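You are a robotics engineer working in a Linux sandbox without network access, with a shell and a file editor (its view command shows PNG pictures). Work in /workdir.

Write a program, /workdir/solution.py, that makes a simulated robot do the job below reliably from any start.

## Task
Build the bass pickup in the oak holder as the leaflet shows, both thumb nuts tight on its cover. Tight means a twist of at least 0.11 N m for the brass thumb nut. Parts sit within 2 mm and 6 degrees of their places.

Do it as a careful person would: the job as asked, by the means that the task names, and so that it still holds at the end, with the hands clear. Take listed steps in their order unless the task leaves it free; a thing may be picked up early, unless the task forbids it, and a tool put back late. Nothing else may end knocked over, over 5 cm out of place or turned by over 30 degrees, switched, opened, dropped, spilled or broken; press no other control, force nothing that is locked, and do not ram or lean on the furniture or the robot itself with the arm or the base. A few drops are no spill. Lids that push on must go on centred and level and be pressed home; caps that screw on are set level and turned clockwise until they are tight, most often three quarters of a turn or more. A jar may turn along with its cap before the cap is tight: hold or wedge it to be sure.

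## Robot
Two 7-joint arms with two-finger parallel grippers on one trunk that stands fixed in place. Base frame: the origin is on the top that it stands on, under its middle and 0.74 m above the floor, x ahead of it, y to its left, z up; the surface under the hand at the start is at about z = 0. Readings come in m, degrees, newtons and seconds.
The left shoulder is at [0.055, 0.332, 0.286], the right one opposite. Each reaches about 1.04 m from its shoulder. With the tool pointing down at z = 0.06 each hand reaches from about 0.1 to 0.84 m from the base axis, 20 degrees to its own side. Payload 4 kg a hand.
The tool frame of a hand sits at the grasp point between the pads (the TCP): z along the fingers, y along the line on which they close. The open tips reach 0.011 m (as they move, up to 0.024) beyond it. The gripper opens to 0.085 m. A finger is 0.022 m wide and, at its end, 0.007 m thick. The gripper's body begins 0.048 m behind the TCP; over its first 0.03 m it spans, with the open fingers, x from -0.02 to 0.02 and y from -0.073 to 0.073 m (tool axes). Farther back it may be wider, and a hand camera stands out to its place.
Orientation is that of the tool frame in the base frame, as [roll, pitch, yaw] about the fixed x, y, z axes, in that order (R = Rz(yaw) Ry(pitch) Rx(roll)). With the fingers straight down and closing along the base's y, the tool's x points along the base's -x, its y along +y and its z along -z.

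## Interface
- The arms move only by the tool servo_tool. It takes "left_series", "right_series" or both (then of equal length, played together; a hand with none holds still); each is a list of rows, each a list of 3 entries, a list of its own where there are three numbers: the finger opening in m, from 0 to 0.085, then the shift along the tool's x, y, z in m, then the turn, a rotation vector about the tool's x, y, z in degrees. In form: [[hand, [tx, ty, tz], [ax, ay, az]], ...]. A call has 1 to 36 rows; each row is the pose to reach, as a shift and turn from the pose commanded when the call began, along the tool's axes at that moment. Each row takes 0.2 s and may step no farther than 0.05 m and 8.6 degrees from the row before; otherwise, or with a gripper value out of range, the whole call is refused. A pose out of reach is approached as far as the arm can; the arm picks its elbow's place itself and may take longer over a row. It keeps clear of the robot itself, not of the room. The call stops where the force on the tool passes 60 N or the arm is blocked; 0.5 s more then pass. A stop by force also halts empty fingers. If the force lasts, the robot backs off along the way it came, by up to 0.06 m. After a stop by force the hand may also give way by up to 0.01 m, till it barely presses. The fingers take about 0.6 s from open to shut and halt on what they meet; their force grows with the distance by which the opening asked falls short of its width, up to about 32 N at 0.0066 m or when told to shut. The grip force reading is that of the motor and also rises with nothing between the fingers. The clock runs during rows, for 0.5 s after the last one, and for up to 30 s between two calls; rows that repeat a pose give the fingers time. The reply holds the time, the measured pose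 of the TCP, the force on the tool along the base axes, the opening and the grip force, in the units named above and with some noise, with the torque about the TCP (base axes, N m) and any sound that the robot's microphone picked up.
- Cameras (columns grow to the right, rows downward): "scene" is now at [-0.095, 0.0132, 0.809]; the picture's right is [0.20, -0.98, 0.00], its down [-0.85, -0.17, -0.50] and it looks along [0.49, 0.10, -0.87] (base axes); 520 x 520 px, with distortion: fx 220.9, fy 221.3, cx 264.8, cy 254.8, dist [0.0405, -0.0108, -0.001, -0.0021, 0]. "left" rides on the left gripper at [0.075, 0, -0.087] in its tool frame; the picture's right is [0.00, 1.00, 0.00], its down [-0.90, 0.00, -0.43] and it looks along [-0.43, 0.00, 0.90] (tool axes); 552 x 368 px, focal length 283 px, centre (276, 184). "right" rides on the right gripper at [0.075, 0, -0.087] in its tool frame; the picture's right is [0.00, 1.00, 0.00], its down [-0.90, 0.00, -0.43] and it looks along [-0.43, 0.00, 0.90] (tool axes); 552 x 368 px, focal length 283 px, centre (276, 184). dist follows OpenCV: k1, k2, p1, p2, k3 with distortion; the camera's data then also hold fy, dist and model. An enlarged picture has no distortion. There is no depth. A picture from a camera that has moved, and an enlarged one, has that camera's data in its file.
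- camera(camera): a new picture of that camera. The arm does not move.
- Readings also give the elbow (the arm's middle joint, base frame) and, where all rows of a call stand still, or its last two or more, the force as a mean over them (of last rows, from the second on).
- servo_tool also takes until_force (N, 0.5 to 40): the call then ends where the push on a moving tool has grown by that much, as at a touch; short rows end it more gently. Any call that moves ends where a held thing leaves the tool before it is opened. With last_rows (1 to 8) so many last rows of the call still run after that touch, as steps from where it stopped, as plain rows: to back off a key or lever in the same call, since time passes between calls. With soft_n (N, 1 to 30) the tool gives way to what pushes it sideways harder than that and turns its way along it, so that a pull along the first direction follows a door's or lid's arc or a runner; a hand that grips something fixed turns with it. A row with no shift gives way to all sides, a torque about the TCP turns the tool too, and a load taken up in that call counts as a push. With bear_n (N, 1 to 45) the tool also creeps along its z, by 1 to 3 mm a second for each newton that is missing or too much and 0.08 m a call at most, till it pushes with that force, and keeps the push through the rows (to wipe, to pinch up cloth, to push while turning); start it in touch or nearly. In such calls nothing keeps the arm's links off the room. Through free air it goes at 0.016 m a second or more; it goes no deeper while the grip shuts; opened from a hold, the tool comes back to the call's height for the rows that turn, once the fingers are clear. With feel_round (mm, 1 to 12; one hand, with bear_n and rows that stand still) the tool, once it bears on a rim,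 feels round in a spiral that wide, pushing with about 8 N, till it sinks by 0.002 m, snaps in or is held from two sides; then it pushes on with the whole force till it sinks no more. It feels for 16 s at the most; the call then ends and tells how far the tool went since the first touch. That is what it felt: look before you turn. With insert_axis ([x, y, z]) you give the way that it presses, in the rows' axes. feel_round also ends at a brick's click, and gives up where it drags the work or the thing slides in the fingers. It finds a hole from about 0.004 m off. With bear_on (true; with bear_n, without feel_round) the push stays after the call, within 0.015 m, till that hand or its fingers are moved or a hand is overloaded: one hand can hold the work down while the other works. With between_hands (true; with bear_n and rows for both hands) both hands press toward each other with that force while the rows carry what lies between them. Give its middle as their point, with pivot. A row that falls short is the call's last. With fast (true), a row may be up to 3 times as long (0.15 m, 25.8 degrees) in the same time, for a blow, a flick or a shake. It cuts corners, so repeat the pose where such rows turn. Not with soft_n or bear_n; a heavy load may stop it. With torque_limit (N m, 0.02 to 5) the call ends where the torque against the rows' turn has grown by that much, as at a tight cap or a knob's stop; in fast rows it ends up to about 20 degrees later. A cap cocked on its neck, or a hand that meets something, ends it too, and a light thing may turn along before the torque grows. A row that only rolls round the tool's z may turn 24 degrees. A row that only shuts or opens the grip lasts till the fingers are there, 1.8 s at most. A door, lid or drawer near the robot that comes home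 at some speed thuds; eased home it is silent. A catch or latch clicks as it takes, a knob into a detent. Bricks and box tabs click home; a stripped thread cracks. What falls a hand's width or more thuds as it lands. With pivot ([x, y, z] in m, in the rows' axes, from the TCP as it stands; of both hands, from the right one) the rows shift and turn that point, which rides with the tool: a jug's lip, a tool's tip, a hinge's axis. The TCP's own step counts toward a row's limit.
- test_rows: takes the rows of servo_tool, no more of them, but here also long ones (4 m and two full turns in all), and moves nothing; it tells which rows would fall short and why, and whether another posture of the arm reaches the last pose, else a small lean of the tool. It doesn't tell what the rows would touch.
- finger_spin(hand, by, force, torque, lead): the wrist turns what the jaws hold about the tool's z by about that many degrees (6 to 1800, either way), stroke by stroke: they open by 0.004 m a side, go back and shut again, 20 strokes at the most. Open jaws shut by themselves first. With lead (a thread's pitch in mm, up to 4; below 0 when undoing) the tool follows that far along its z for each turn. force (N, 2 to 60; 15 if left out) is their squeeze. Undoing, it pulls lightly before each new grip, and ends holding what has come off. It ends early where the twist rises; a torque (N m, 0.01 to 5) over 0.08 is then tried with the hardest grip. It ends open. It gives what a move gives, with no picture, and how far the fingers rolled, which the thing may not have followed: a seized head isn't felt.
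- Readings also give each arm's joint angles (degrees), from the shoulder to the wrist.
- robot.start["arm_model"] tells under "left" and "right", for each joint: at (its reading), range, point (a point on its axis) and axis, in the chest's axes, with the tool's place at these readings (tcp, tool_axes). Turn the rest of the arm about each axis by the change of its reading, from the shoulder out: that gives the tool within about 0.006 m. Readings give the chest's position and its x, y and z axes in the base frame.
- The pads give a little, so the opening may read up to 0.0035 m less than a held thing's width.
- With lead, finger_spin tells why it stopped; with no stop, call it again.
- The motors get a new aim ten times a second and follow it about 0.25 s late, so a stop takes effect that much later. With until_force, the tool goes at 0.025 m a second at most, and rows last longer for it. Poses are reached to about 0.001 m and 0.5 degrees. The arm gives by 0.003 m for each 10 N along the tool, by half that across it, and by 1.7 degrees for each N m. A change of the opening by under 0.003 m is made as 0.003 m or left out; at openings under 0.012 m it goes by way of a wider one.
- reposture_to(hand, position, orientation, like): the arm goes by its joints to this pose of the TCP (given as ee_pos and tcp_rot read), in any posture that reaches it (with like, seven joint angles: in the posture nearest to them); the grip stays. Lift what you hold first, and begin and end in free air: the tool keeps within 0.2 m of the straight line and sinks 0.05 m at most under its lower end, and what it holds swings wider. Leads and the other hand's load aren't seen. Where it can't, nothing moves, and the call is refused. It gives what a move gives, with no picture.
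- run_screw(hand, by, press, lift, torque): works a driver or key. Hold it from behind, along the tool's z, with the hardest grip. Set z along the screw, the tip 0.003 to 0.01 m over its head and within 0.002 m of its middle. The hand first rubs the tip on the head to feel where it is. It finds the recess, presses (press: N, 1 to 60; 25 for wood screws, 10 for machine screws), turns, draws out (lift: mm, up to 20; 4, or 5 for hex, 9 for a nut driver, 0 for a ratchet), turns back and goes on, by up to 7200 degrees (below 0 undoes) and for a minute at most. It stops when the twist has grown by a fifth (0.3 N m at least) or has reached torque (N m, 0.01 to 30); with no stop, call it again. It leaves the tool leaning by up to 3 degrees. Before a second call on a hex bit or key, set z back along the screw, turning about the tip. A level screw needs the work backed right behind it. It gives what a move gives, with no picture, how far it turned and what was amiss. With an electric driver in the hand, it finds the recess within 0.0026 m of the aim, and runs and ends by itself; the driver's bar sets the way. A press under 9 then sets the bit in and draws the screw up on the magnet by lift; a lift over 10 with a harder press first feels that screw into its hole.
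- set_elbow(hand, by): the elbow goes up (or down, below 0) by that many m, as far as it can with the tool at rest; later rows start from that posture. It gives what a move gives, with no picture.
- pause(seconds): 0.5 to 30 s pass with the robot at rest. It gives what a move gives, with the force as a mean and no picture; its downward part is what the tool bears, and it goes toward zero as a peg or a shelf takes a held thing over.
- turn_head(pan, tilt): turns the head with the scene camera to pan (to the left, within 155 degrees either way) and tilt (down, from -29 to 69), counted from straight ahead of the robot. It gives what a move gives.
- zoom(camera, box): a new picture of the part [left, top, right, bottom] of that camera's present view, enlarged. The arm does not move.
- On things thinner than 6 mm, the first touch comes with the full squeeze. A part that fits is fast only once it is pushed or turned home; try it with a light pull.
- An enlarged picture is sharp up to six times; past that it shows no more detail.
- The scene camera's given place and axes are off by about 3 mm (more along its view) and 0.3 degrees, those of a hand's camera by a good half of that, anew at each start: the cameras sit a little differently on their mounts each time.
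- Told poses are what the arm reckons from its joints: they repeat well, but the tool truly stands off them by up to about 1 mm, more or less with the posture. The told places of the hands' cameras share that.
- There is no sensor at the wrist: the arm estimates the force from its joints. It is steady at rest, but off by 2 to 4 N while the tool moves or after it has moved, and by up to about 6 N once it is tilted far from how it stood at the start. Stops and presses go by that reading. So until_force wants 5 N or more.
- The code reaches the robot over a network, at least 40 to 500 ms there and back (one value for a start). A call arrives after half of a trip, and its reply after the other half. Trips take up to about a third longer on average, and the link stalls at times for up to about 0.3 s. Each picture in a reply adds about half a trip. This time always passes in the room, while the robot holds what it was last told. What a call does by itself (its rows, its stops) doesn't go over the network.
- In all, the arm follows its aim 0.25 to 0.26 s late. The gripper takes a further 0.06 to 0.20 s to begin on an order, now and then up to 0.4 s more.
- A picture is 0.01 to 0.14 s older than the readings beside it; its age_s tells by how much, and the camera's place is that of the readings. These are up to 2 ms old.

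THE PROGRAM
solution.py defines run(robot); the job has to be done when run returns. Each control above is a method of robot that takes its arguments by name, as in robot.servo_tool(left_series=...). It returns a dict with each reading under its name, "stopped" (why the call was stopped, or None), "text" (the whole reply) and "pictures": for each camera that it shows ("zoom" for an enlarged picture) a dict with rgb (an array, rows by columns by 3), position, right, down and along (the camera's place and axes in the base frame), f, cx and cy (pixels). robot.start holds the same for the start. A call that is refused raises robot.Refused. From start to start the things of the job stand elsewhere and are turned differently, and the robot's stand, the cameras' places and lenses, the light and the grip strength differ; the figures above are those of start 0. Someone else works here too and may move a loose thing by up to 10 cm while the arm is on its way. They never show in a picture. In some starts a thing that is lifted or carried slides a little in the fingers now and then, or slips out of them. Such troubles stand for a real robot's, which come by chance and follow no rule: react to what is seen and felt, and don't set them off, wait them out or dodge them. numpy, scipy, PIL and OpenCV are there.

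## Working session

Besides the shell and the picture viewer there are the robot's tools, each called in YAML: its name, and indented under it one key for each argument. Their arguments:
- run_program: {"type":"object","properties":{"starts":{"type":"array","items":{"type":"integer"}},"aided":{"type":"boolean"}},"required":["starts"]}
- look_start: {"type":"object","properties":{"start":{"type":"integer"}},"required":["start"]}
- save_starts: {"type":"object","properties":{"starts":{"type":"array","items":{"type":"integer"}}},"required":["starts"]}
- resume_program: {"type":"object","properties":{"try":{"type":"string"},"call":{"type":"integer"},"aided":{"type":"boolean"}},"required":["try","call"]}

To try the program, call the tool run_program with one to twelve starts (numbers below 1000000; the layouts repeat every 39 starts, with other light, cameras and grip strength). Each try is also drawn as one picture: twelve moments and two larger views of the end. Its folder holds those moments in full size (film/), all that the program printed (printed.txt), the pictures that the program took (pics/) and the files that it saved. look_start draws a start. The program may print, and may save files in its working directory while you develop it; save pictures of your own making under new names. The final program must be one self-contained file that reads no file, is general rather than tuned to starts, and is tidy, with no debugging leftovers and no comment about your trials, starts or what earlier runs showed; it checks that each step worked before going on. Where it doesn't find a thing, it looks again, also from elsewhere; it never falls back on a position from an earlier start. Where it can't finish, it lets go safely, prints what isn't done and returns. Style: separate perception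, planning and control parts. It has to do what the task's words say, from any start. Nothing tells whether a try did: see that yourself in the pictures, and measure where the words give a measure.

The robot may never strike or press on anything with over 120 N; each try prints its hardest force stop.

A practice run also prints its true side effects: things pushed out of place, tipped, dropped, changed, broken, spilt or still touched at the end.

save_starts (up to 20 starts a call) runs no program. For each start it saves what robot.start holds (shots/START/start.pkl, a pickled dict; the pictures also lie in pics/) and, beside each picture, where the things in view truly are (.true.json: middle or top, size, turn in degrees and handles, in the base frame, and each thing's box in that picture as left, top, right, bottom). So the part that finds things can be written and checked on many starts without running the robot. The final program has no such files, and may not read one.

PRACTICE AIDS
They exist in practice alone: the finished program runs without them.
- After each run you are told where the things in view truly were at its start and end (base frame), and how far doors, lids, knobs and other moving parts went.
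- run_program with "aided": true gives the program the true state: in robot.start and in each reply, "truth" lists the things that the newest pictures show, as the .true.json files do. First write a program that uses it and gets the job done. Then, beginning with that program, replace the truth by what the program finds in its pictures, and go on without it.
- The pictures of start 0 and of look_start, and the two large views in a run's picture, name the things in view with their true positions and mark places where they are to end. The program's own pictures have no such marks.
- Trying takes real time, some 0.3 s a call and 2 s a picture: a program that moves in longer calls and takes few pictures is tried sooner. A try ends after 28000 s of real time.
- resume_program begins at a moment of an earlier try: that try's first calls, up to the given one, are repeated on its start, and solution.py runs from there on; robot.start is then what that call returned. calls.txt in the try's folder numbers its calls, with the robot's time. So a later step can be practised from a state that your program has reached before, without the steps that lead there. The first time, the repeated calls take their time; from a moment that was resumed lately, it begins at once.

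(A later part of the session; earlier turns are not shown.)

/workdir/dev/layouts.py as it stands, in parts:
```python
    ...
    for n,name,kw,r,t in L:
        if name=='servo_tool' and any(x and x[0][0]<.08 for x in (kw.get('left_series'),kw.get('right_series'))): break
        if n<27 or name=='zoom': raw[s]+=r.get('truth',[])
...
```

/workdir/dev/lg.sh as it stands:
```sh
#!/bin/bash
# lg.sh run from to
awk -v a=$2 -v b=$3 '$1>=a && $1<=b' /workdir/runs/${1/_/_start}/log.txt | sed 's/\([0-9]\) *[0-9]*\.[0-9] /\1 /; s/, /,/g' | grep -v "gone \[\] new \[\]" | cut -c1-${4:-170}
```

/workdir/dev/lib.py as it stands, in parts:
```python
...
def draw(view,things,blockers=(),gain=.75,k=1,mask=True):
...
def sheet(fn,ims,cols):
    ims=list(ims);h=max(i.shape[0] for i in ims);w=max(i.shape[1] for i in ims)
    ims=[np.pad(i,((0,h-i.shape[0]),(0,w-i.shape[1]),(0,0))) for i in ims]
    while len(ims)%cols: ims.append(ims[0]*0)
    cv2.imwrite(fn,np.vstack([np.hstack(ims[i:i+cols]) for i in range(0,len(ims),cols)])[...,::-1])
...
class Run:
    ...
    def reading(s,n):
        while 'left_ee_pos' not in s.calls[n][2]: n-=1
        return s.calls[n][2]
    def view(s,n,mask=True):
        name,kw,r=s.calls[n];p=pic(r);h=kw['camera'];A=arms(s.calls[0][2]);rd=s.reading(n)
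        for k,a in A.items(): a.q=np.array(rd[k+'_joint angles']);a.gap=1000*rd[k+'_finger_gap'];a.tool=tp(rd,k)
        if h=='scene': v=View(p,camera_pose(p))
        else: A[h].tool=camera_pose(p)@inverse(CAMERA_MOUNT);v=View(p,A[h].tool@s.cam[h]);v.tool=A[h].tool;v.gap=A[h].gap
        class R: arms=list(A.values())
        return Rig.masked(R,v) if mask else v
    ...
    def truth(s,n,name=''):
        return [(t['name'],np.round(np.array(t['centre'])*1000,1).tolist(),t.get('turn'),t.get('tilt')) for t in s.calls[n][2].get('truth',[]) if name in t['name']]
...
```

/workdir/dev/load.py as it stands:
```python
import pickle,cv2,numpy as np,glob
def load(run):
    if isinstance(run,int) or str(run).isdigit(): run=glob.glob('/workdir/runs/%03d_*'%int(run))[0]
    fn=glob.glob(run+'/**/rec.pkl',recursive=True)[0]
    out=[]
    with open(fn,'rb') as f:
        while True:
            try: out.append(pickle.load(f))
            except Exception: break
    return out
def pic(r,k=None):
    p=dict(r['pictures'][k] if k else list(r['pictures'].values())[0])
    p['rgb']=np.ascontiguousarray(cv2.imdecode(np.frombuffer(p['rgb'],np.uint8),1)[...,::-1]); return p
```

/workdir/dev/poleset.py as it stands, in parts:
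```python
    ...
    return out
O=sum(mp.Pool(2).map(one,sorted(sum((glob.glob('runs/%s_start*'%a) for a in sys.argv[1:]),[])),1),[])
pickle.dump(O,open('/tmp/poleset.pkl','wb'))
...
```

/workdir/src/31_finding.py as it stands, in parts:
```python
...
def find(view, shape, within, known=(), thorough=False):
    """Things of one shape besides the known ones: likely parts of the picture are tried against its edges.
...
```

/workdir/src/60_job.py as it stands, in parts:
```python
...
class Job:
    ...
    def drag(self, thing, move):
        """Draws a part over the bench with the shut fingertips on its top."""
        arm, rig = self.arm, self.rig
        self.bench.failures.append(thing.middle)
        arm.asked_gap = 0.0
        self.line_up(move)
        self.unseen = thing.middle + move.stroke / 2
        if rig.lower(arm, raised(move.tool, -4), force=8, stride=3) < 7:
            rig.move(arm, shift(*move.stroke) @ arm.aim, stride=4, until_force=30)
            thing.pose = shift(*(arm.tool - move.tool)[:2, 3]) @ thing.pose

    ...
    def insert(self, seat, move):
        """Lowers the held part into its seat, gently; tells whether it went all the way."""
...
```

```bash
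cd /workdir; cat runs/018_start29/printed.txt | cut -c1-400; grep -n "SETBACK" runs/018_start29/log.txt | cut -c1-200; grep survey runs/018_start29/log.txt | cut -c1-200; cat > dev/stops.py <<'E'
from lib import *
import sys
for name in sys.argv[1:]:
    R=Run(name)
    for n,(nm,kw,r) in R.calls.items():
        if isinstance(r,dict) and r.get('stopped') and 'until_force' not in kw:
            h=kw.get('hand') or ('left' if 'left_series' in kw else 'right')
            print(name,n,nm,h,r['stopped'],np.array(r[h+'_ee_pos'])*1000,r[h+'_force'],r['text'][-150:].replace('\n',' ') if 0 else '')
E
cd dev; python3 stops.py 018_29 018_17 018_32 2>&1 | cut -c1-300 | head -20; cd ..; python3 dev/stops.py 018_29 018_17 018_32 | cut -c1-300 | head
```

```text
The pickup is built and both thumb nuts are tight.
setbacks: 321 pole cannot be got at; 336 fingers did not get hold of pole (2)
real time 1462 cpu 133
294: 321  96.2 !! SETBACK near pole 5 the pole cannot be got at
299: 336 104.2 !! SETBACK near pole 5 the fingers did not get hold of the pole
  25  28.7 survey [333.7, 276.8, 1.1, 0.0, -0.0, 90.0] leaflet 0.87 block 0.47 {'base plate': 1, 'cover': 1, 'coil': 1, 'magnet': 2, 'thumb nut': 2, 'pole': 11}
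Traceback (most recent call last):
  File "/workdir/dev/stops.py", line 4, in <module>
    R=Run(name)
  File "/workdir/dev/lib.py", line 31, in __init__
    s.L=load(name if '/' in name else 'runs/'+name.replace('_','_start'));s.calls={n:(name,kw,r) for n,name,kw,r,t in s.L if not name.startswith('note')}
        ~~~~^^^^^^^^^^^^^^^^^^^^^^^^^^^^^^^^^^^^^^^^^^^^^^^^^^^^^^^^^^^^^
  File "/workdir/dev/load.py", line 4, in load
    fn=glob.glob(run+'/**/rec.pkl',recursive=True)[0]
       ~~~~~~~~~~~~~~~~~~~~~~~~~~~~~~~~~~~~~~~~~~~^^^
IndexError: list index out of range
018_29 428 finger_spin right the twist at the wrist rose to the torque asked for [334.4 213.   73.4] [1.8, -0.8, 0.3] 
018_29 430 finger_spin right the twist at the wrist rose to the torque asked for [332.9 211.9  73.5] [1.5, -0.1, 0.7] 
018_29 462 finger_spin left the arm was blocked (upper arm on something outside); the commanded pose is now the measured one [334.7 341.2  77.5] [1.1, -0.6, -1.7] 
018_29 464 finger_spin left the jaws are shut, and hold nothing [337.8 345.5  84.8] [0.8, -1.3, 0.4] 
018_29 466 finger_spin left the jaws are shut, and hold nothing [337.4 345.   84.1] [1.2, -0.9, 1.0] 
018_29 468 finger_spin left the jaws are shut, and hold nothing [340.1 336.9  88.8] [0.7, 0.3, -0.9] 
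018_29 470 finger_spin left the jaws are shut, and hold nothing [339.1 338.2  88.2] [-0.4, -1.1, 0.0] 
018_29 472 finger_spin left the jaws are shut, and hold nothing [343.3 328.5  94.3] [0.2, -2.4, 0.3] 
018_29 474 finger_spin left the jaws are shut, and hold nothing [341.3 332.   91.8] [0.2, -0.7, 1.4] 
018_29 476 finger_spin left the jaws are shut, and hold nothing [344.6 323.9  98.9] [1.0, -0.9, -0.4] 
```

```bash
cd /workdir; dev/lg.sh 018_29 440 520 200; cat > /tmp/a.py <<'E'
import sys;sys.path.insert(0,'/workdir/dev')
from lib import *
R=Run('018_29')
for n in range(452,482):
    nm,kw,r=R.calls[n]
    if 'left_ee_pos' in r: print(n,nm,np.array(r['left_ee_pos'])*1000,r['left_tcp_rot'],r['left_joint angles'],np.array(r['left_elbow'])*1000, r['left_finger_gap'])
print(R.calls[462][2]['text'][-700:])
E
python3 /tmp/a.py
```

```text
 441 lower 0.4 err [ 0.6 -0.5] z 28.3
 443 bring [left thumb nut] -> None
 443 setting_down Move(left [357.2,438.9,27.9] tilt-10 yaw30 gap28 c0.7)
 445 lower 1.9 err [ 0.9 -0.2] z 27.8
 448 attempt == left thumb nut open
 448 fetching [thumb nut@[354.5,436.6,6.0] h30 up1.00 s1.00,Move(left [354.5,436.6,28.3] tilt0 yaw30 gap32 c4.5)]
 450 fetching [thumb nut@[354.0,435.6,6.0] h-0 up1.00 s0.65,Move(left [354.0,435.6,28.3] tilt0 yaw30 gap32 c4.3)]
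 452 lower -0.2 err [0.3 0.1] z 28.1
 456 held [-0.3,-0.0,-0.0,-0.0,-0.6,-0.0] s0.69
 456 register s0.66 d=[0.6,-0.7,0.9,-0.0,0.0,-0.1]
 456 remeasure base plate off=[-0.2,0.2,-0.0,-0.0,0.0,0.1]
 456 bring [left thumb nut] -> Move(left [333.7,341.2,74.7] tilt-1 yaw90 gap20 c2.5)
 458 lower -0.0 err [ 0.2 -0.1] z 87.7
 459 held [0.1,-0.0,0.0,-0.0,-0.3,-0.0] s0.66
 459 register s0.65 d=[-0.1,-0.0,-0.1,0.0,-0.0,-0.1]
 459 remeasure base plate off=[-0.3,0.3,-0.0,0.0,0.0,0.1]
 461 lower 3.1 err [-0.4 -0.2] z 76.7
 461 insert left thumb nut True
 462 spin False [334.7 341.2  77.5]
 463 lower 10.2 err [4.2 5. ] z 84.8
 464 spin False [337.8 345.5  84.8]
 465 lower 9.5 err [3.8 4.6] z 84.1
 466 spin False [337.4 345.   84.1]
 467 lower 14.2 err [ 6.4 -3.7] z 88.8
 468 spin False [340.1 336.9  88.8]
 469 lower 13.6 err [ 5.5 -2.2] z 88.2
 470 spin False [339.1 338.2  88.2]
 471 lower 19.7 err [  9.7 -12.1] z 94.3
 472 spin False [343.3 328.5  94.3]
 473 lower 17.2 err [ 7.7 -8.8] z 91.8
 474 spin False [341.3 332.   91.8]
 475 lower 24.3 err [ 10.9 -16.6] z 98.9
 476 spin False [344.6 323.9  98.9]
 477 lower 26.8 err [ 12.9 -23.2] z 101.4
 477 attempt == left thumb nut open
 479 register s0.37 d=[-1.7,-1.1,-1.6,0.1,0.0,0.1]
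 479 inspect True [0.1,-0.3,1.0,0.3,0.3,-0.0] s0.55
 479 remeasure left thumb nut off=[-0.2,-0.4,0.0,0.0,0.0,-0.0]
 479 attempt == left thumb nut done
 481 register s0.34 d=[0.7,-0.4,0.5,-0.1,-0.1,1.0]
 483 lower -0.1 err [ 0.6 -0.1] z 73.4
 484 spin False [332.9 340.1  79.6]
 485 spin False [334.3 340.3  78.4]
 486 lower 3.8 err [  0.7 -12.5] z 77.3
 487 spin False [343.4 323.6  76.1]
 488 lower 2.4 err [  8. -14.] z 75.9
 489 spin False [342.  325.5  75.9]
 490 lower 2.7 err [  8.1 -13.6] z 76.2
 491 spin False [350.4 328.2  76.1]
 492 lower 2.9 err [ 11.9 -10.3] z 76.4
 493 spin False [345.8 329.2  76.4]
 494 lower 3.2 err [ 11.5 -10.7] z 76.7
 495 spin False [349.1 327.9  76. ]
 496 lower 2.1 err [ 12.1 -10.4] z 75.6
 497 spin False [346.  329.   75.6]
 498 lower 2.0 err [ 11.  -11.1] z 75.5
 499 spin False [345.  328.6  75.6]
 500 lower 2.1 err [ 10.3 -11.8] z 75.6
 500 attempt == left thumb nut done
 503 register s0.52 d=[1.2,1.3,0.7,-0.0,-0.0,-1.0]
 503 inspect False [0.1,-0.0,4.4,0.1,-0.2,-0.0] s0.14
 506 register s0.36 d=[-0.5,-0.3,0.3,0.1,-0.0,0.1]
 506 inspect False [0.6,0.3,2.2,-0.3,0.4,0.0] s0.51
 506 attempt == left thumb nut done
 508 register s0.59 d=[0.2,-0.0,-0.4,0.0,0.1,-0.1]
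 510 lower 0.0 err [ 0.1 -0.3] z 74.1
 511 spin False [334.2 340.   74. ]
 512 spin False [333.7 340.8  72.3]
 513 lower 0.1 err [-0.4 -0.8] z 74.2
 514 spin False [334.8 341.6  72.9]
 515 lower -0.1 err [ 1.7 -1. ] z 74.0
 516 spin True [334.9 340.6  74.3]
 517 lower 0.5 err [0.7 0.1] z 74.6
 518 spin True [334.3 340.1  74. ]
 518 attempt == left thumb nut done
452 servo_tool [354.3 435.7  28.1] [-179.8, 0.1, 29.7] [-17.0, 32.6, 3.6, 131.5, -6.4, 16.2, -3.5] [275.9 402.1 640. ] 0.0316
453 servo_tool [354.3 435.7  28.2] [-179.8, 0.1, 29.7] [-17.0, 32.6, 3.6, 131.5, -6.4, 16.1, -3.5] [275.9 402.1 640. ] 0.014
454 servo_tool [354.3 435.7 101. ] [-179.8, 0.1, 29.7] [-14.7, 20.8, 6.5, 128.0, -4.0, 31.5, -5.5] [204.1 372.9 679.2] 0.014
455 reposture_to [333.8 340.1 100.3] [179.9, 0.0, 89.9] [-1.2, 17.3, 1.5, 134.7, -1.1, 27.9, -86.3] [185.  337.9 687.1] 0.014
457 servo_tool [334.3 341.3 100.2] [180.0, 0.8, 89.9] [-2.8, 17.5, 0.8, 134.4, -2.1, 28.2, -84.5] [185.9 342.1 687. ] 0.014
458 servo_tool [333.9 341.1  87.7] [-179.9, 0.7, 89.9] [-2.8, 19.7, 0.8, 135.3, -2.4, 25.2, -84.3] [200.9 342.  681.9] 0.014
460 servo_tool [332.5 341.4  86.8] [-179.9, 0.7, 89.9] [-2.9, 19.7, 0.8, 135.6, -2.4, 24.8, -84.1] [200.9 342.  681.9] 0.014
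461 servo_tool [333.7 341.2  76.7] [-179.8, 0.7, 89.9] [-2.8, 21.6, 0.8, 136.0, -2.6, 22.6, -84.0] [214.9 342.8 677. ] 0.014
462 finger_spin [334.7 341.2  77.5] [180.0, 0.5, 140.1] [-52.5, 49.0, -76.6, 134.7, 65.2, 53.6, 150.8] [241.9 585.  566.9] 0.014
463 servo_tool [337.8 345.5  84.8] [177.8, -0.2, 127.9] [-52.1, 46.4, -76.4, 134.9, 65.0, 53.4, 162.7] [237.  572.8 581. ] 0.0144
464 finger_spin [337.8 345.5  84.8] [177.8, -0.2, 127.9] [-52.1, 46.4, -76.4, 134.9, 65.0, 53.4, 162.7] [237.  572.8 581. ] 0.0
465 servo_tool [337.4 345.1  84.1] [178.3, -0.2, 118.6] [-52.8, 48.3, -78.1, 134.7, 65.5, 55.2, 171.5] [238.9 583.  569.9] 0.0
466 finger_spin [337.4 345.   84.1] [178.3, -0.2, 118.6] [-52.8, 48.3, -78.1, 134.7, 65.5, 55.2, 171.4] [238.9 583.  569.9] 0.0
467 servo_tool [340.  336.8  88.8] [177.0, -1.3, 113.1] [-50.2, 48.3, -79.7, 134.8, 66.2, 57.3, 172.8] [250.1 575.1 570. ] 0.0
468 finger_spin [340.1 336.9  88.8] [177.0, -1.2, 113.2] [-50.3, 48.4, -79.7, 134.8, 66.2, 57.3, 172.9] [250.1 575.1 570. ] 0.0
469 servo_tool [339.1 338.3  88.2] [177.3, -1.8, 109.4] [-50.5, 50.8, -81.9, 134.8, 67.2, 60.4, 175.2] [256.  586.2 556.9] 0.0
470 finger_spin [339.1 338.2  88.2] [177.3, -1.8, 109.4] [-50.5, 50.7, -81.8, 134.8, 67.2, 60.4, 175.2] [256.  585.1 557. ] 0.0
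471 servo_tool [343.3 328.4  94.3] [175.6, -2.6, 107.8] [-47.8, 50.6, -83.5, 134.8, 67.8, 62.4, 172.8] [267.1 575.1 557.9] 0.0
472 finger_spin [343.3 328.5  94.3] [175.6, -2.5, 107.8] [-47.9, 50.6, -83.6, 134.8, 67.8, 62.4, 172.9] [267.  575.9 558. ] 0.0
473 servo_tool [341.3 331.7  91.8] [176.4, -2.7, 104.8] [-48.6, 53.1, -85.2, 134.8, 68.4, 64.9, 175.4] [272.2 587.  543.3] 0.0
474 finger_spin [341.3 332.   91.8] [176.4, -2.7, 104.9] [-48.7, 53.1, -85.2, 134.8, 68.5, 64.9, 175.4] [271.1 587.1 542.9] 0.0
475 servo_tool [344.5 323.9  98.9] [174.7, -3.9, 103.6] [-46.0, 52.7, -86.7, 134.9, 68.8, 67.0, 173.1] [282. 576. 546.] 0.0
476 finger_spin [344.6 323.9  98.9] [174.7, -3.8, 103.6] [-46.1, 52.7, -86.8, 134.9, 68.8, 67.0, 173.1] [281.  575.9 546.1] 0.0
477 servo_tool [346.5 317.3 101.4] [174.3, -4.3, 100.1] [-44.5, 54.8, -89.1, 134.8, 69.6, 70.3, 173.7] [294.  576.9 533.9] 0.0
478 servo_tool [346.5 317.4 101.4] [174.3, -4.2, 100.1] [-44.6, 54.8, -89.2, 134.8, 69.6, 70.3, 173.8] [294.  576.9 533.9] 0.0852
480 reposture_to [334.6 338.5  95.7] [179.9, -0.2, -90.1] [-46.3, 31.7, -59.4, 133.2, 45.6, 38.9, 42.6] [203.1 492.1 646.9] 0.0852
5, 0.5669]
right_ee_pos: [0.4215, -0.3288, 1.0102]
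right_tcp_rot: [-0.1, -71.8, -179.8]
right_force: [-0.3, -0.2, 1.2]
right_ft_torque: [0.22, 0.14, 0.39]
right_finger_gap: 0.0852
right_gripper_force: 0.0
right_joint angles: [0.0, -20.0, 0.1, 62.4, -0.4, 29.4, 0.3]
right_elbow: [-0.0839, -0.3349, 0.681]
the left upper arm leant on something, up to 68 N
chest position: [0.0001, -0.0001, 0.2858]
chest axes: [[1.0, 0.0, 0.0], [0.0, 1.0, 0.0002], [0.0, -0.0002, 1.0]]
head pan, tilt: [31.0, 62.0]
hardest press of base, trunk or arm so far: 67 N
stops so far: 1
stopped: the arm was blocked (upper arm on something outside); the commanded pose is now the measured one
fingers rolled: 272.0
strokes: 2
```

View /workdir/runs/018_start29/film.png

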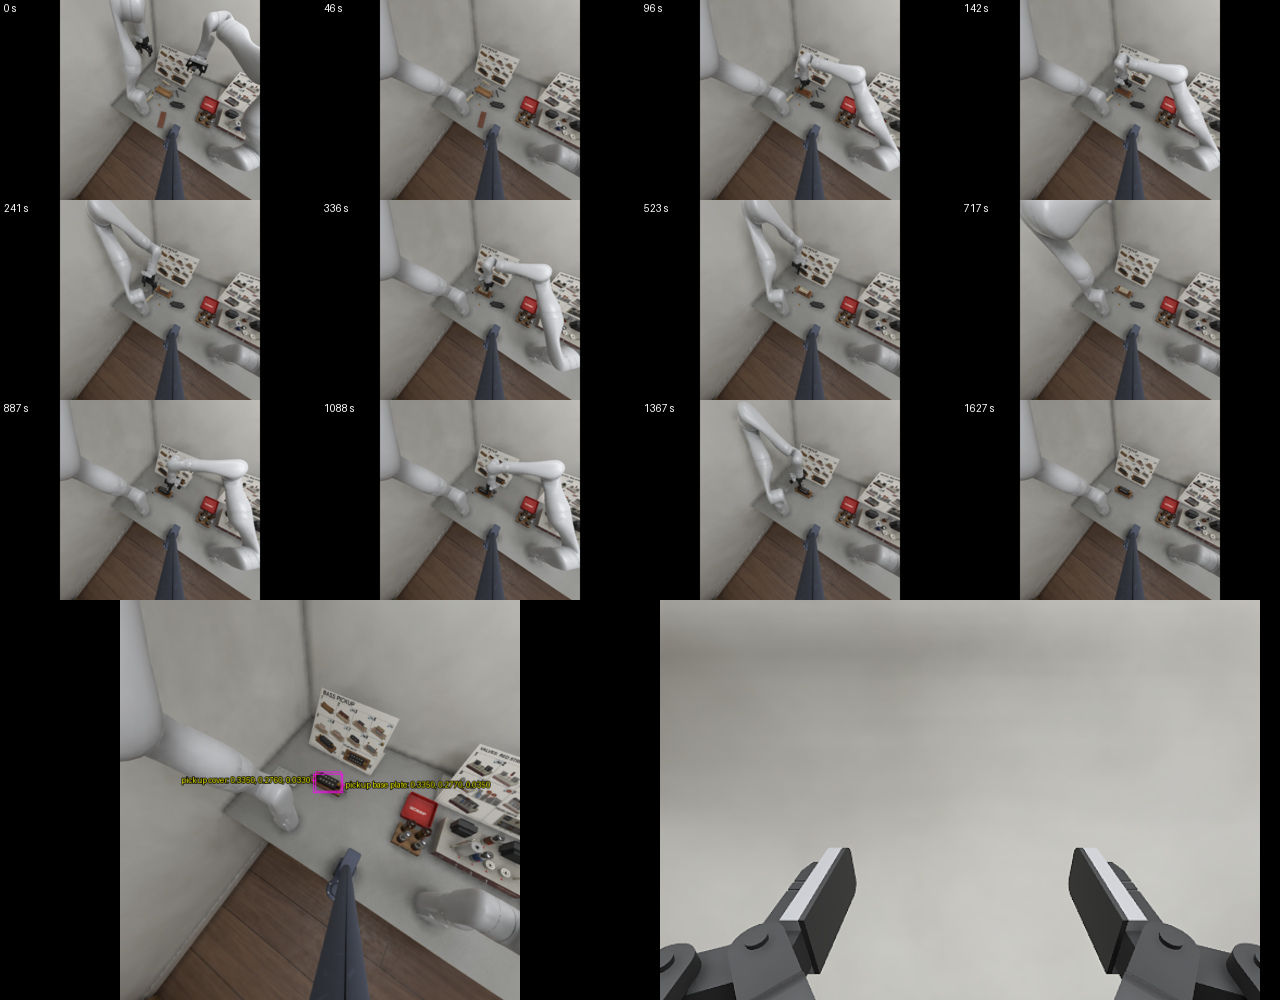

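```bash
cd /workdir; cat > dev/spins.py <<'E'
from lib import *
import sys,re,glob
for d in sorted(sum([glob.glob('runs/%s_start*'%a) for a in sys.argv[1:]],[])):
    try: R=Run(d)
    except Exception as e: continue
    last=None
    for n,(nm,kw,r) in R.calls.items():
        if nm=='finger_spin' and isinstance(r,dict) and 'text' in r:
            h=kw['hand'];p=R.reading(n-1)
            if d.endswith('29') and '018' in d and 463<n<509: continue
            print(d[5:].replace('start',''),n,h[0],kw['by'],np.round(p[h+'_joint angles']).astype(int),np.round(r[h+'_joint angles']).astype(int),'dElb',np.round(1000*(np.array(r[h+'_elbow'])-p[h+'_elbow'])).astype(int),re.findall(r'rolled: (\S+)',r['text']),re.findall(r'strokes: (\S+)',r['text']),(r['stopped'] or '')[4:12])
E
python3 dev/spins.py 018 017 | cut -c1-190 | head -60
```

```text
017_14 410 l 1800 [ 71  36  32 109 -26  43  65] [ 14  50 -59 108  54  56 162] dElb [224 172 -62] ['890.0'] ['6'] 
017_14 412 l 1800 [ 37  35 -17 109  16  38  27] [ 12  52 -62 108  57  58 160] dElb [128  82 -82] ['890.0'] ['6'] 
017_14 414 l 1800 [ 35  36 -20 109  19  39  23] [ 19  44 -46 108  43  48  97] dElb [ 71  50 -35] ['415.0'] ['5'] urns too
017_14 416 l 1800 [ 34  36 -21 109  20  39  22] [ 28  38 -31 110  29  41  49] dElb [22 19 -7] ['91.0'] ['3'] twist at
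017_14 418 l 1800 [ 34  36 -22 109  20  39  22] [ 26  39 -34 109  31  41  55] dElb [ 30  25 -11] ['98.0'] ['3'] twist at
017_14 428 l -360 [ 59  34  15 110 -14  38  54] [ 61  34  17 111 -16  38  44] dElb [-6 -4 -1] ['-2.0'] ['2'] twist at
017_14 429 l 1800 [ 61  34  17 111 -16  38  44] [ 58  34  13 110 -12  37  51] dElb [8 7 2] ['2.0'] ['2'] twist at
017_14 431 l 1800 [ 58  34  13 110 -12  37  53] [ 56  34  10 110 -10  37  47] dElb [6 5 0] ['48.0'] ['2'] twist at
017_14 448 l 1800 [ 51  27  20 125 -14  31  69] [ -7  46 -65 124  58  52 166] dElb [166 194 -76] ['890.0'] ['6'] 
017_14 450 l 1800 [ 18  29 -21 125  21  30  35] [-10  48 -67 125  61  51 164] dElb [109 117 -82] ['890.0'] ['6'] 
017_14 452 l 1800 [ 16  29 -24 125  24  30  31] [  8  33 -36 125  36  34  61] dElb [ 25  27 -11] ['454.0'] ['5'] twist at
017_14 454 l 1800 [ 15  30 -26 125  25  30  31] [ 16  29 -24 126  24  30  28] dElb [-3 -4  2] ['49.0'] ['2'] twist at
017_8 401 l 1800 [-61  40 -64 133  58  44  44] [-63  44 -68 133  63  47 169] dElb [  0  21 -16] ['850.0'] ['6'] 
017_8 403 l 1800 [-44  28 -36 133  35  29  70] [-61  42 -64 133  60  44 172] dElb [ -9 105 -55] ['850.0'] ['6'] 
017_8 405 l 1800 [-42  28 -33 133  33  28  72] [-38  26 -27 133  27  26  59] dElb [  3 -16   4] ['503.0'] ['6'] twist at
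017_8 407 l 1800 [-42  27 -32 133  32  27  73] [-48  30 -41 133  41  30  96] dElb [-4 25 -8] ['22.0'] ['2'] twist at
017_8 435 l 1800 [-72  37 -49 123  46  40  81] [-78  43 -59 123  55  46 173] dElb [-21  37 -26] ['820.0'] ['6'] 
017_8 437 l 1800 [-63  33 -35 123  34  34  93] [-78  43 -58 123  54  44 174] dElb [-43  74 -43] ['1000.0'] ['7'] 
017_8 439 l 1800 [-62  32 -33 123  31  34  96] [-57  30 -25 123  24  32  79] dElb [ 13 -19   6] ['384.0'] ['5'] twist at
017_8 441 l 1800 [-61  32 -32 123  31  33  96] [-66  34 -39 123  37  35 116] dElb [-13  18  -7] ['22.0'] ['2'] twist at
018_10 483 l 1800 [ 75  37  37 110 -31  44  70] [ 13  50 -59 108  54  56 162] dElb [238 183 -57] ['890.0'] ['6'] 
018_10 485 l 1800 [ 37  35 -17 109  16  38  26] [ 11  52 -62 109  56  57 160] dElb [128  88 -80] ['890.0'] ['6'] 
018_10 487 l 1800 [ 35  36 -21 109  19  38  23] [ 30  37 -28 109  26  40  40] dElb [18 12 -6] ['537.0'] ['8'] twist at
018_10 489 l 1800 [ 34  36 -21 109  20  39  22] [ 25  39 -36 109  34  43  65] dElb [ 35  30 -12] ['599.0'] ['8'] 
018_10 491 l 1800 [ 34  36 -22 109  20  39  22] [ 11  52 -63 109  56  57 160] dElb [118  81 -79] ['711.0'] ['6'] 
018_10 493 l 1800 [ 35  36 -20 109  19  38  23] [ 10  52 -63 109  57  57 159] dElb [122  86 -80] ['710.0'] ['5'] 
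018_10 495 l 1800 [ 34  36 -21 109  20  39  22] [ 10  51 -63 110  56  56 160] dElb [115  84 -74] ['890.0'] ['6'] 
018_10 497 l 1800 [ 35  36 -20 109  19  39  23] [ 31  37 -26 110  25  39  36] dElb [13 11 -3] ['602.0'] ['7'] twist at
018_10 506 l -360 [ 48  34  -2 110   2  37  39] [  79   39   43  112  -37   44 -114] dElb [-101  -91  -26] ['-360.0'] ['5'] 
018_10 507 l 1800 [  79   39   43  112  -37   44 -114] [ 35  35 -21 110  20  38  54] dElb [142 126  20] ['172.0'] ['3'] urns too
018_10 509 l 1800 [ 12  50 -60 109  54  55 172] [ 12  52 -62 108  56  58 159] dElb [ 6 -2 -8] ['710.0'] ['5'] 
018_10 511 l 1800 [ 10  53 -64 108  58  59 169] [ 32  37 -25 109  23  39  34] dElb [-116  -75   83] ['182.0'] ['5'] twist at
018_10 513 l 1800 [ 10  54 -65 109  58  59 169] [ 32  36 -25 110  24  39  33] dElb [-118  -77   86] ['182.0'] ['5'] twist at
018_10 540 r 1800 [59 46 -2 82  2 53 28] [  80   50   38   82  -33   60 -165] dElb [-97  64 -28] ['940.0'] ['6'] 
018_10 542 r 1800 [  94   87  106   83  -88  108 -175] [  84   52   45   83  -40   62 -175] dElb [ 63 -87 239] ['880.0'] ['6'] 
018_10 544 r 1800 [  95   86  104   84  -87  105 -176] [ 74  48  26  83 -24  56 -65] dElb [ 117 -120  255] ['354.0'] ['5'] twist at
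018_10 546 r 1800 [58 46 -3 83  3 52 28] [ 65  46   9  83  -8  52 -36] dElb [-31  18   0] ['283.0'] ['6'] twist at
018_24 360 r 1800 [ 31  47 -40  95  37  53   3] [  81   45   42   98  -36   52 -175] dElb [-211  142    4] ['960.0'] ['6'] 
018_24 362 r 1800 [  95   90  110   99  -86  110 -175] [  87   50   54   99  -47   59 -175] dElb [ 49 -97 273] ['880.0'] ['6'] 
018_24 364 r 1800 [  94   92  113   99  -88  114 -175] [ 76  43  34  99 -31  49 -70] dElb [  89 -142  327] ['452.0'] ['5'] twist at
018_24 366 r 1800 [54 39 -2 97  2 44 34] [ 66  40  18  98 -17  44 -51] dElb [-47  32  -3] ['336.0'] ['4'] twist at
018_24 394 r 1800 [  68   50   12   74  -12   56 -144] [  80   53   35   75  -32   60 -172] dElb [-57  35 -21] ['940.0'] ['6'] 
018_24 396 r 1800 [  75   52   26   73  -24   60 -137] [  79   53   33   74  -29   61 -164] dElb [-20  10  -6] ['930.0'] ['6'] 
018_24 398 r 1800 [  75   52   25   73  -23   60 -138] [ 68  51  10  72  -9  58 -85] dElb [ 37 -20   8] ['290.0'] ['4'] twist at
018_24 400 r 1800 [  75   52   25   73  -23   60 -138] [ 56  51 -11  72  10  58 -12] dElb [ 94 -51   7] ['18.0'] ['2'] twist at
018_29 424 r 1800 [  40   64  -57   67 -128  -72   -4] [  51   54  -25   69 -157  -60 -158] dElb [-79  28  62] ['890.0'] ['6'] 
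018_29 426 r 1800 [  40   66  -59   66 -126  -75   -4] [  51   56  -26   67 -156  -62 -158] dElb [-74  25  63] ['890.0'] ['6'] 
018_29 428 r 1800 [  40   66  -59   66 -125  -75   -4] [  44   61  -46   66 -138  -69  -71] dElb [-29  10  30] ['425.0'] ['5'] twist at
018_29 430 r 1800 [  40   66  -59   66 -126  -74   -4] [  41   64  -53   66 -131  -72  -35] dElb [-13   4  16] ['21.0'] ['2'] twist at
018_29 462 l 1800 [ -3  22   1 136  -3  23 -84] [-52  49 -77 135  65  54 151] dElb [  27  242 -110] ['272.0'] ['2'] arm was 
018_29 511 l -360 [-133  -47 -100  135  -62   55  -15] [-133  -49  -98  135  -63   58  -13] dElb [  6  -8 -11] ['-360.0'] ['4'] 
018_29 512 l 1800 [-133  -49  -98  135  -63   58  -13] [-157  -27 -141  135  -35   30  175] dElb [-39 152 102] ['940.0'] ['6'] 
018_29 514 l 1800 [-174  -23 -165  135  -13   24  176] [-159  -26 -144  135  -31   28  176] dElb [  6 -49 -10] ['880.0'] ['6'] 
018_29 516 l 1800 [-175  -23 -166  135  -10   23  176] [-136  -40 -111  134  -55   45   50] dElb [  26 -164  -66] ['61.0'] ['2'] twist at
018_29 518 l 1800 [-133  -50  -97  135  -63   59  -13] [-132  -52  -95  135  -64   62  -19] dElb [  5  -8 -13] ['45.0'] ['2'] twist at
018_32 473 l 1800 [ 77  37  54 123 137 -43 -84] [ 43  28   6 122 176 -30 155] dElb [ 82 116  38] ['1000.0'] ['6'] 
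018_32 475 l 1800 [ 42  28   4 123 176 -30 174] [ 42  28   4 123 176 -29 154] dElb [1 1 0] ['880.0'] ['6'] 
018_32 477 l 1800 [ 42  28   4 123 176 -29 174] [ 56  29  22 123 161 -31  97] dElb [-28 -38  -5] ['595.0'] ['6'] twist at
018_32 479 l 1800 [ 44  28   6 123 175 -29 176] [ 54  29  21 123 161 -31  98] dElb [-23 -29  -4] ['416.0'] ['7'] twist at
018_32 496 l 1800 [ 34  23  23 134 157 -26  98] [ 17  23   1 133 176 -24 147] dElb [19 47  1] ['970.0'] ['6'] 
```

```bash
cd /workdir; cat > /tmp/a.py <<'E'
import sys;sys.path.insert(0,'/workdir/dev')
from lib import *
R=Run('018_10')
for n in list(range(482,516))+list(range(539,548)):
    nm,kw,r=R.calls[n]
    h='left' if n<520 else 'right'
    if 'left_ee_pos' in r:
        t=r['text'];i=t.find('stops so far');tail=t[i:].split('\n')[1:] if nm=='finger_spin' else ''
        print(n,nm[:8],r['time'],np.array(r[h+'_ee_pos'])*1000,round(r[h+'_tcp_rot'][2]),r[h+'_finger_gap'],tail,[x[1:] for x in R.truth(n,'nut')] if nm=='finger_spin' else '')
print(R.calls[484][2].get('truth',[None])[:1])
E
python3 /tmp/a.py | cut -c1-330; dev/lg.sh 018_10 497 520; tail -5 runs/018_start10/calls.txt
```

```text
482 servo_to 976.9 [333.7  13.3  77.3] -90 0.014  
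483 finger_s 1036.8 [333.   13.2  75.7] 100 0.0225 [] [([203.0, 168.0, 6.0], None, 0)]
484 servo_to 1043.2 [334.   11.8  73.8] -90 0.0225  
485 finger_s 1103.7 [334.1  13.3  73.8] 100 0.0235 [] [([203.0, 168.0, 6.0], None, 0)]
486 servo_to 1110.1 [334.7  11.3  73.8] -90 0.0235  
487 finger_s 1178.0 [333.4  13.2  73.3] -112 0.0235 [] [([203.0, 168.0, 6.0], None, 0)]
488 servo_to 1179.4 [334.2  11.4  73.9] -90 0.0235  
489 finger_s 1248.1 [333.1  13.3  76.4] -146 0.0235 [] [([203.0, 168.0, 6.0], None, 0)]
490 servo_to 1250.7 [333.8  11.5  74.7] -89 0.0235  
491 finger_s 1315.3 [333.3  13.9  75.9] 100 0.022 [] [([203.0, 168.0, 6.0], None, 0)]
492 servo_to 1321.7 [333.8  11.7  74. ] -90 0.022  
493 finger_s 1382.0 [332.8  14.6  75.5] 100 0.0232 [] [([203.0, 168.0, 6.0], None, 0)]
494 servo_to 1388.5 [334.4  10.8  73.6] -90 0.0232  
495 finger_s 1462.5 [333.1  13.7  75.5] 100 0.0232 [] [([203.0, 168.0, 6.0], None, 0)]
496 servo_to 1468.9 [333.8  11.8  73.7] -90 0.0232  
497 finger_s 1538.7 [333.   13.3  73.6] -109 0.024 [] [([203.0, 168.0, 6.0], None, 0)]
498 servo_to 1540.0 [334.6  11.7  74.1] -90 0.0235  
499 servo_to 1541.2 [334.1  11.2  95.9] -90 0.0235  
500 servo_to 1542.8 [334.   11.3  95.9] -90 0.0853  
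502 repostur 1544.9 [333.6  13.   95.4] -90 0.0853  
504 servo_to 1547.0 [333.6  13.   95.5] -90 0.0275  
505 servo_to 1548.7 [333.6  12.7  74.9] -90 0.0275  
506 finger_s 1587.8 [334.2  12.8  75.8] 100 0.0232 [] [([203.0, 168.0, 6.0], None, 0)]
507 finger_s 1607.7 [333.3  13.4  76. ] -122 0.0225 [] [([203.0, 168.0, 6.0], None, 0)]
508 servo_to 1613.2 [333.4  12.6  74.5] 90 0.0225  
509 finger_s 1678.6 [331.9  12.4  73.8] 101 0.0235 [] [([203.0, 168.0, 6.0], None, 0)]
510 servo_to 1679.5 [334.3  12.3  74.6] 89 0.0235  
511 finger_s 1725.3 [333.3  12.2  73.3] -104 0.0232 [] [([203.0, 168.0, 6.0], None, 0)]
512 servo_to 1731.4 [333.9  12.7  74.2] 90 0.0232  
513 finger_s 1776.1 [332.9  12.8  73.5] -104 0.0232 [] [([203.0, 168.0, 6.0], None, 0)]
514 servo_to 1777.2 [332.7  12.6  96.1] -104 0.0232  
515 servo_to 1778.8 [332.7  12.5  95.7] -104 0.0853  
539 servo_to 1825.7 [334.2 142.   77.5] 90 0.0147  
540 finger_s 1887.8 [334.9 142.3  75.9] -130 0.0235 [] []
541 servo_to 1890.1 [334.1 142.4  74.8] -165 0.0235  
542 finger_s 1958.8 [333.6 141.7  74. ] -145 0.0235 [] []
543 servo_to 1960.6 [333.4 141.2  73.7] -166 0.0232  
544 finger_s 2010.9 [334.  141.3  73.1] -23 0.0235 [] []
545 servo_to 2015.3 [334.4 141.6  73.8] 90 0.0235  
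546 finger_s 2054.9 [334.1 141.2  73.5] 17 0.0235 [] []
547 servo_to 2056.1 [334.1 141.2  96.6] 17 0.0235  
[{'name': 'pickup base plate', 'centre': [0.334, 0.078, 0.035], 'size': [0.148, 0.052, 0.038], 'yaw': -90.0, 'tilt': 0, 'foot_top_z': [0.016, 0.054]}]
 497 spin True [333.   13.3  73.6]
 498 lower 0.1 err [ 0.6 -0.1] z 74.1
 498 attempt == right thumb nut open
 501 register s0.44 d=[0.9,0.2,0.7,-0.0,0.0,-0.2]
 501 inspect True [0.1,0.4,-1.4,-0.2,0.2,0.0] s0.72
 501 remeasure right thumb nut off=[-0.6,0.5,-0.0,-0.0,-0.0,-0.0]
 501 attempt == right thumb nut done
 503 register s0.47 d=[0.1,-0.0,-0.2,-0.0,-0.0,-0.0]
 505 lower 0.4 err [ 0.1 -0. ] z 74.9
 506 spin False [334.2  12.8  75.8]
 507 spin False [333.3  13.4  76. ]
 508 lower -0.0 err [-0.1 -0.1] z 74.5
 509 spin False [331.9  12.4  73.8]
 510 lower 0.1 err [ 0.8 -0.4] z 74.6
 511 spin True [333.3  12.2  73.3]
 512 lower -0.3 err [ 0.4 -0. ] z 74.2
 513 spin True [332.9  12.8  73.5]
 513 attempt == right thumb nut done
 516 register s0.43 d=[0.3,0.2,-0.6,0.0,0.0,0.2]
 516 inspect False [-0.0,-0.0,1.9,0.0,-0.0,-0.0] s0.06
 518 register s0.42 d=[0.2,-0.1,-1.1,-0.0,0.0,0.1]
 518 inspect False [0.0,-0.0,2.1,0.0,0.0,0.0] s0.11
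 518 remeasure right thumb nut off=[0.0,0.0,0.0,0.0,-0.0,0.0]
 518 attempt == right thumb nut done
 518 fetching [thumb nut@[270.1,100.4,6.0] h-1 up1.00 s0.63,Move(left [270.1,100.4,28.3] tilt0 yaw14 gap32 c4.1)]
 520 observe gone ['thumb nut@[270.1,100.4,6.0] h-1 up1.00 s0.63'] new []
 520 !! SETBACK left thumb nut the thumb nut has gone from its place
547 2056.1 s servo_tool
548 2057.6 s servo_tool
549 2057.7 s zoom
550 2060.9 s reposture_to
551 2063.3 s reposture_to
```

```bash
cd /workdir; dev/lg.sh 018_17 26 135 190 | grep -v "register\|remeasure"
```

```text
  26 look_at [[332.7,80.4,0.0],250] -> view
  26 survey [333.6,78.5,0.8,0.0,-0.0,90.1] leaflet 0.84 block 0.47 {'base plate': 1,'cover': 1,'coil': 2,'magnet': 2,'thumb nut': 2,'pole': 10}
  26 fetching [base plate@[136.8,8.8,18.6] h101 up1.00 s0.58,Move(right [143.5,-26.1,22.5] tilt10 yaw101 gap68 c16.8)]
  28 fetching [base plate@[134.5,8.8,19.1] h101 up1.00 s0.69,Move(right [141.0,-26.1,23.0] tilt10 yaw101 gap68 c16.6)]
  30 lower -0.5 err [ 0.  -0.3] z 22.5
  34 held [-0.1,-0.2,0.8,0.3,-0.7,-0.5] s0.55
  34 bring [base plate] -> Move(right [333.7,43.3,39.1] tilt9 yaw91 gap56 c2.4)
  36 lower 0.0 err [0.4 0.1] z 47.9
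  37 held [-0.0,0.0,-0.2,0.1,0.3,-0.0] s0.48
  39 lower 0.1 err [ 0.5 -0.9] z 39.0
  39 insert base plate True
  42 attempt == base plate open
  44 inspect True [0.8,0.2,-0.3,0.1,-0.1,0.1] s0.50
  44 attempt == base plate done
  44 fetching [magnet@[245.4,29.9,3.3] h131 up1.00 s0.87,Move(right [245.4,29.9,27.3] tilt0 yaw131 gap31 c1.1)]
  46 fetching [magnet@[245.3,29.2,3.3] h131 up1.00 s1.01,Move(right [245.3,29.2,27.3] tilt0 yaw131 gap31 c0.5)]
  48 lower -0.3 err [ 0.1 -0.7] z 27.0
  51 !! SETBACK far magnet the right arm was stopped on its way
  51 !! SETBACK far magnet the magnet has slipped out of the fingers
  54 inspect False [0.4,0.5,17.0,-0.1,-0.1,-0.0] s0.43
  56 inspect False [0.2,-0.3,0.1,0.0,0.0,0.1] s0.17
  58 look_at [[326.1,70.9,20.0],210] -> view
  58 observe gone [] new ['magnet@[347.5,69.6,41.0] h83 up0.94 s0.61']
  58 attempt == far magnet open
  58 fetching [magnet@[347.5,69.6,41.0] h83 up0.94 s0.61,Move(right [347.5,69.6,65.0] tilt0 yaw84 gap31 c1.0)]
  60 observe gone ['magnet@[347.5,69.6,41.0] h83 up0.94 s0.61'] new ['coil@[419.6,-55.9,7.0] h77 up1.00 s0.45']
  60 !! SETBACK far magnet the magnet has gone from its place
  60 fetching [magnet@[473.0,-206.1,3.2] h40 up1.00 s0.87,Move(right [473.0,-206.1,27.3] tilt0 yaw40 gap31 c2.2)]
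  62 fetching [magnet@[471.9,-209.4,3.3] h40 up1.00 s0.92,Move(right [471.9,-209.4,27.4] tilt0 yaw40 gap31 c1.3)]
  64 lower -0.6 err [0.3 0.1] z 26.8
  68 held [-0.8,0.1,0.3,-0.0,-0.1,0.1] s0.93
  68 bring [far magnet] -> Move(right [345.4,79.1,49.1] tilt-0 yaw90 gap19 c0.0)
  70 lower 0.3 err [-0.1 -0. ] z 73.4
  71 held [0.1,-0.0,0.2,0.0,-0.1,0.1] s0.91
  73 lower 16.0 err [0.8 0. ] z 64.0
  74 lower 16.0 err [0.4 0.1] z 64.0
  76 lower -0.5 err [ 0.  -0.4] z 72.5
  77 held [-0.1,-0.0,0.1,0.0,0.7,0.0] s0.96
  79 lower 16.7 err [ 0.9 -1.3] z 64.8
  80 lower 16.2 err [ 0.5 -0.1] z 64.3
  82 lower 0.3 err [0.3 0.3] z 73.4
  83 held [0.0,0.0,0.2,0.0,0.3,-0.0] s0.95
  85 lower 17.6 err [ 0.3 -0.7] z 65.5
  86 lower 17.3 err [ 0.4 -1.1] z 65.2
  88 lower -0.2 err [-0.5  0.4] z 72.7
  89 held [-0.1,0.0,0.1,0.0,0.1,-0.0] s0.91
  91 lower 16.3 err [0.5 1.1] z 63.7
  92 lower 16.3 err [0.7 0.4] z 63.7
  94 lower -0.4 err [-0.7 -0.6] z 72.0
  95 held [0.1,-0.1,0.4,0.0,0.3,0.0] s0.92
  97 lower 16.1 err [-0.   0.3] z 64.0
  98 lower 16.1 err [ 0.5 -0. ] z 64.0
 100 lower 0.2 err [ 0.5 -0. ] z 72.6
 101 held [-0.1,0.0,0.0,0.0,0.7,0.1] s1.03
 103 lower 15.8 err [-0.  -0.2] z 63.5
 104 lower 15.8 err [ 0.1 -0.2] z 63.5
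 106 lower -0.0 err [ 0.5 -0.3] z 72.2
 107 held [-0.1,0.0,0.2,-0.0,0.8,-0.1] s0.94
 109 lower 17.9 err [0.6 0.6] z 66.3
 110 lower 16.5 err [ 0.2 -1.2] z 64.9
 112 lower -0.3 err [-0.1  0.9] z 72.0
 113 held [0.1,-0.0,-0.1,0.0,-1.4,0.0] s0.92
 115 lower 15.5 err [-0.3  1.5] z 63.5
 116 lower 15.4 err [0.4 0. ] z 63.4
 117 insert far magnet False
 118 setting_down Move(right [375.0,-181.2,26.0] tilt1 yaw60 gap27 c1.7)
 120 lower 53.5 err [-0.  -0.2] z 77.5
 120 !! SETBACK far magnet the magnet has slipped out of the fingers
 124 look_at [[374.9,-181.5,20.0],210] -> view
 124 observe gone [] new ['magnet@[374.8,-180.7,3.3] h60 up1.00 s0.84']
 124 attempt == far magnet open
 124 fetching [magnet@[374.8,-180.7,3.3] h60 up1.00 s0.84,Move(right [374.8,-180.7,27.4] tilt0 yaw60 gap31 c1.1)]
 126 fetching [magnet@[374.7,-181.5,3.3] h60 up1.00 s0.87,Move(right [374.7,-181.5,27.4] tilt0 yaw60 gap31 c1.0)]
 128 lower -0.2 err [-0.1  0. ] z 27.2
 132 held [-0.5,0.1,0.3,-0.0,-0.0,0.1] s0.89
 132 bring [far magnet] -> Move(right [345.4,78.1,49.5] tilt0 yaw90 gap19 c0.0)
 134 lower -0.4 err [-0.5 -0.6] z 73.1
 135 held [0.1,-0.0,0.3,0.0,-0.2,0.0] s0.93
```

```bash
cd /workdir; cat dev/seen.py; python3 - <<'E'
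import sys;sys.path.insert(0,'/workdir/dev')
from lib import *
R=Run('018_17')
for n in (50,51,52,54,56,58,60,68,120,124,302): print(n,R.calls[n][0],R.truth(n,'magnet'))
sheet('pics/s0.png',[draw(R.view(n),[],k=1,mask=False) for n in (54,56,58,60,68,302) if R.calls[n][0]=='zoom'],3)
E
```

```text
exec(open('/workdir/dev/lib.py').read())
# seen.py scale run:call,call ...  : replays observe on those pictures and draws the loose things afterwards, truth in red
ims=[];k=float(sys.argv[1])
for a in sys.argv[2:]:
    r,ns=a.split(':');R=Run(r)
    for n in map(int,ns.split(',')):
        B=R.bench(n);v=R.view(n);m=v.usable.copy();b4=list(B.loose);B.observe(v);v.usable=m
        im=draw(v,[t for t in B.loose if v.shows(t.middle[None])[0]],k=k,gain=.6);cv2.putText(im,f'{r}:{n}',(5,15),0,.5,(255,0,0),1);ims.append(im)
        for t in R.calls[n][2].get('truth',[]): cv2.circle(im,tuple((v.project(np.array(t['centre'])*1000)*k).clip(-999,9999).astype(int).tolist()),3,(255,0,0),-1)
        print(r,n,'gone',[(t.shape.name,t.middle.round().tolist()) for t in b4 if t not in B.loose],'new',[(t.shape.name,t.middle.round().tolist(),round(t.lean),round(t.support,2)) for t in B.loose if t not in b4])
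sheet('pics/s0.png',ims,3 if k<1.3 else 2)
50 servo_tool [('bar magnet', [246.0, 29.0, 75.0], None, 0), ('bar magnet', [472.0, -210.0, 3.0], None, 0)]
51 reposture_to [('bar magnet', [345.0, 69.0, 29.0], None, 90), ('bar magnet', [472.0, -210.0, 3.0], None, 0)]
52 servo_tool [('bar magnet', [345.0, 69.0, 29.0], None, 90), ('bar magnet', [472.0, -210.0, 3.0], None, 0)]
54 zoom [('bar magnet', [345.0, 69.0, 29.0], None, 90), ('bar magnet', [472.0, -210.0, 3.0], None, 0)]
56 zoom [('bar magnet', [345.0, 69.0, 29.0], None, 90), ('bar magnet', [472.0, -210.0, 3.0], None, 0)]
58 zoom [('bar magnet', [345.0, 69.0, 29.0], None, 90), ('bar magnet', [472.0, -210.0, 3.0], None, 0)]
60 zoom [('bar magnet', [345.0, 69.0, 29.0], None, 90), ('bar magnet', [472.0, -210.0, 3.0], None, 0)]
68 zoom [('bar magnet', [345.0, 69.0, 29.0], None, 90), ('bar magnet', [345.0, 77.0, 75.0], None, 0)]
120 servo_tool [('bar magnet', [345.0, 68.0, 29.0], None, 90), ('bar magnet', [375.0, -182.0, 3.0], None, 0)]
124 zoom [('bar magnet', [345.0, 68.0, 29.0], None, 90), ('bar magnet', [375.0, -182.0, 3.0], None, 0)]
302 servo_tool [('bar magnet', [346.0, 70.0, 29.0], None, 90), ('bar magnet', [346.0, 77.0, 49.0], None, 2)]
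```

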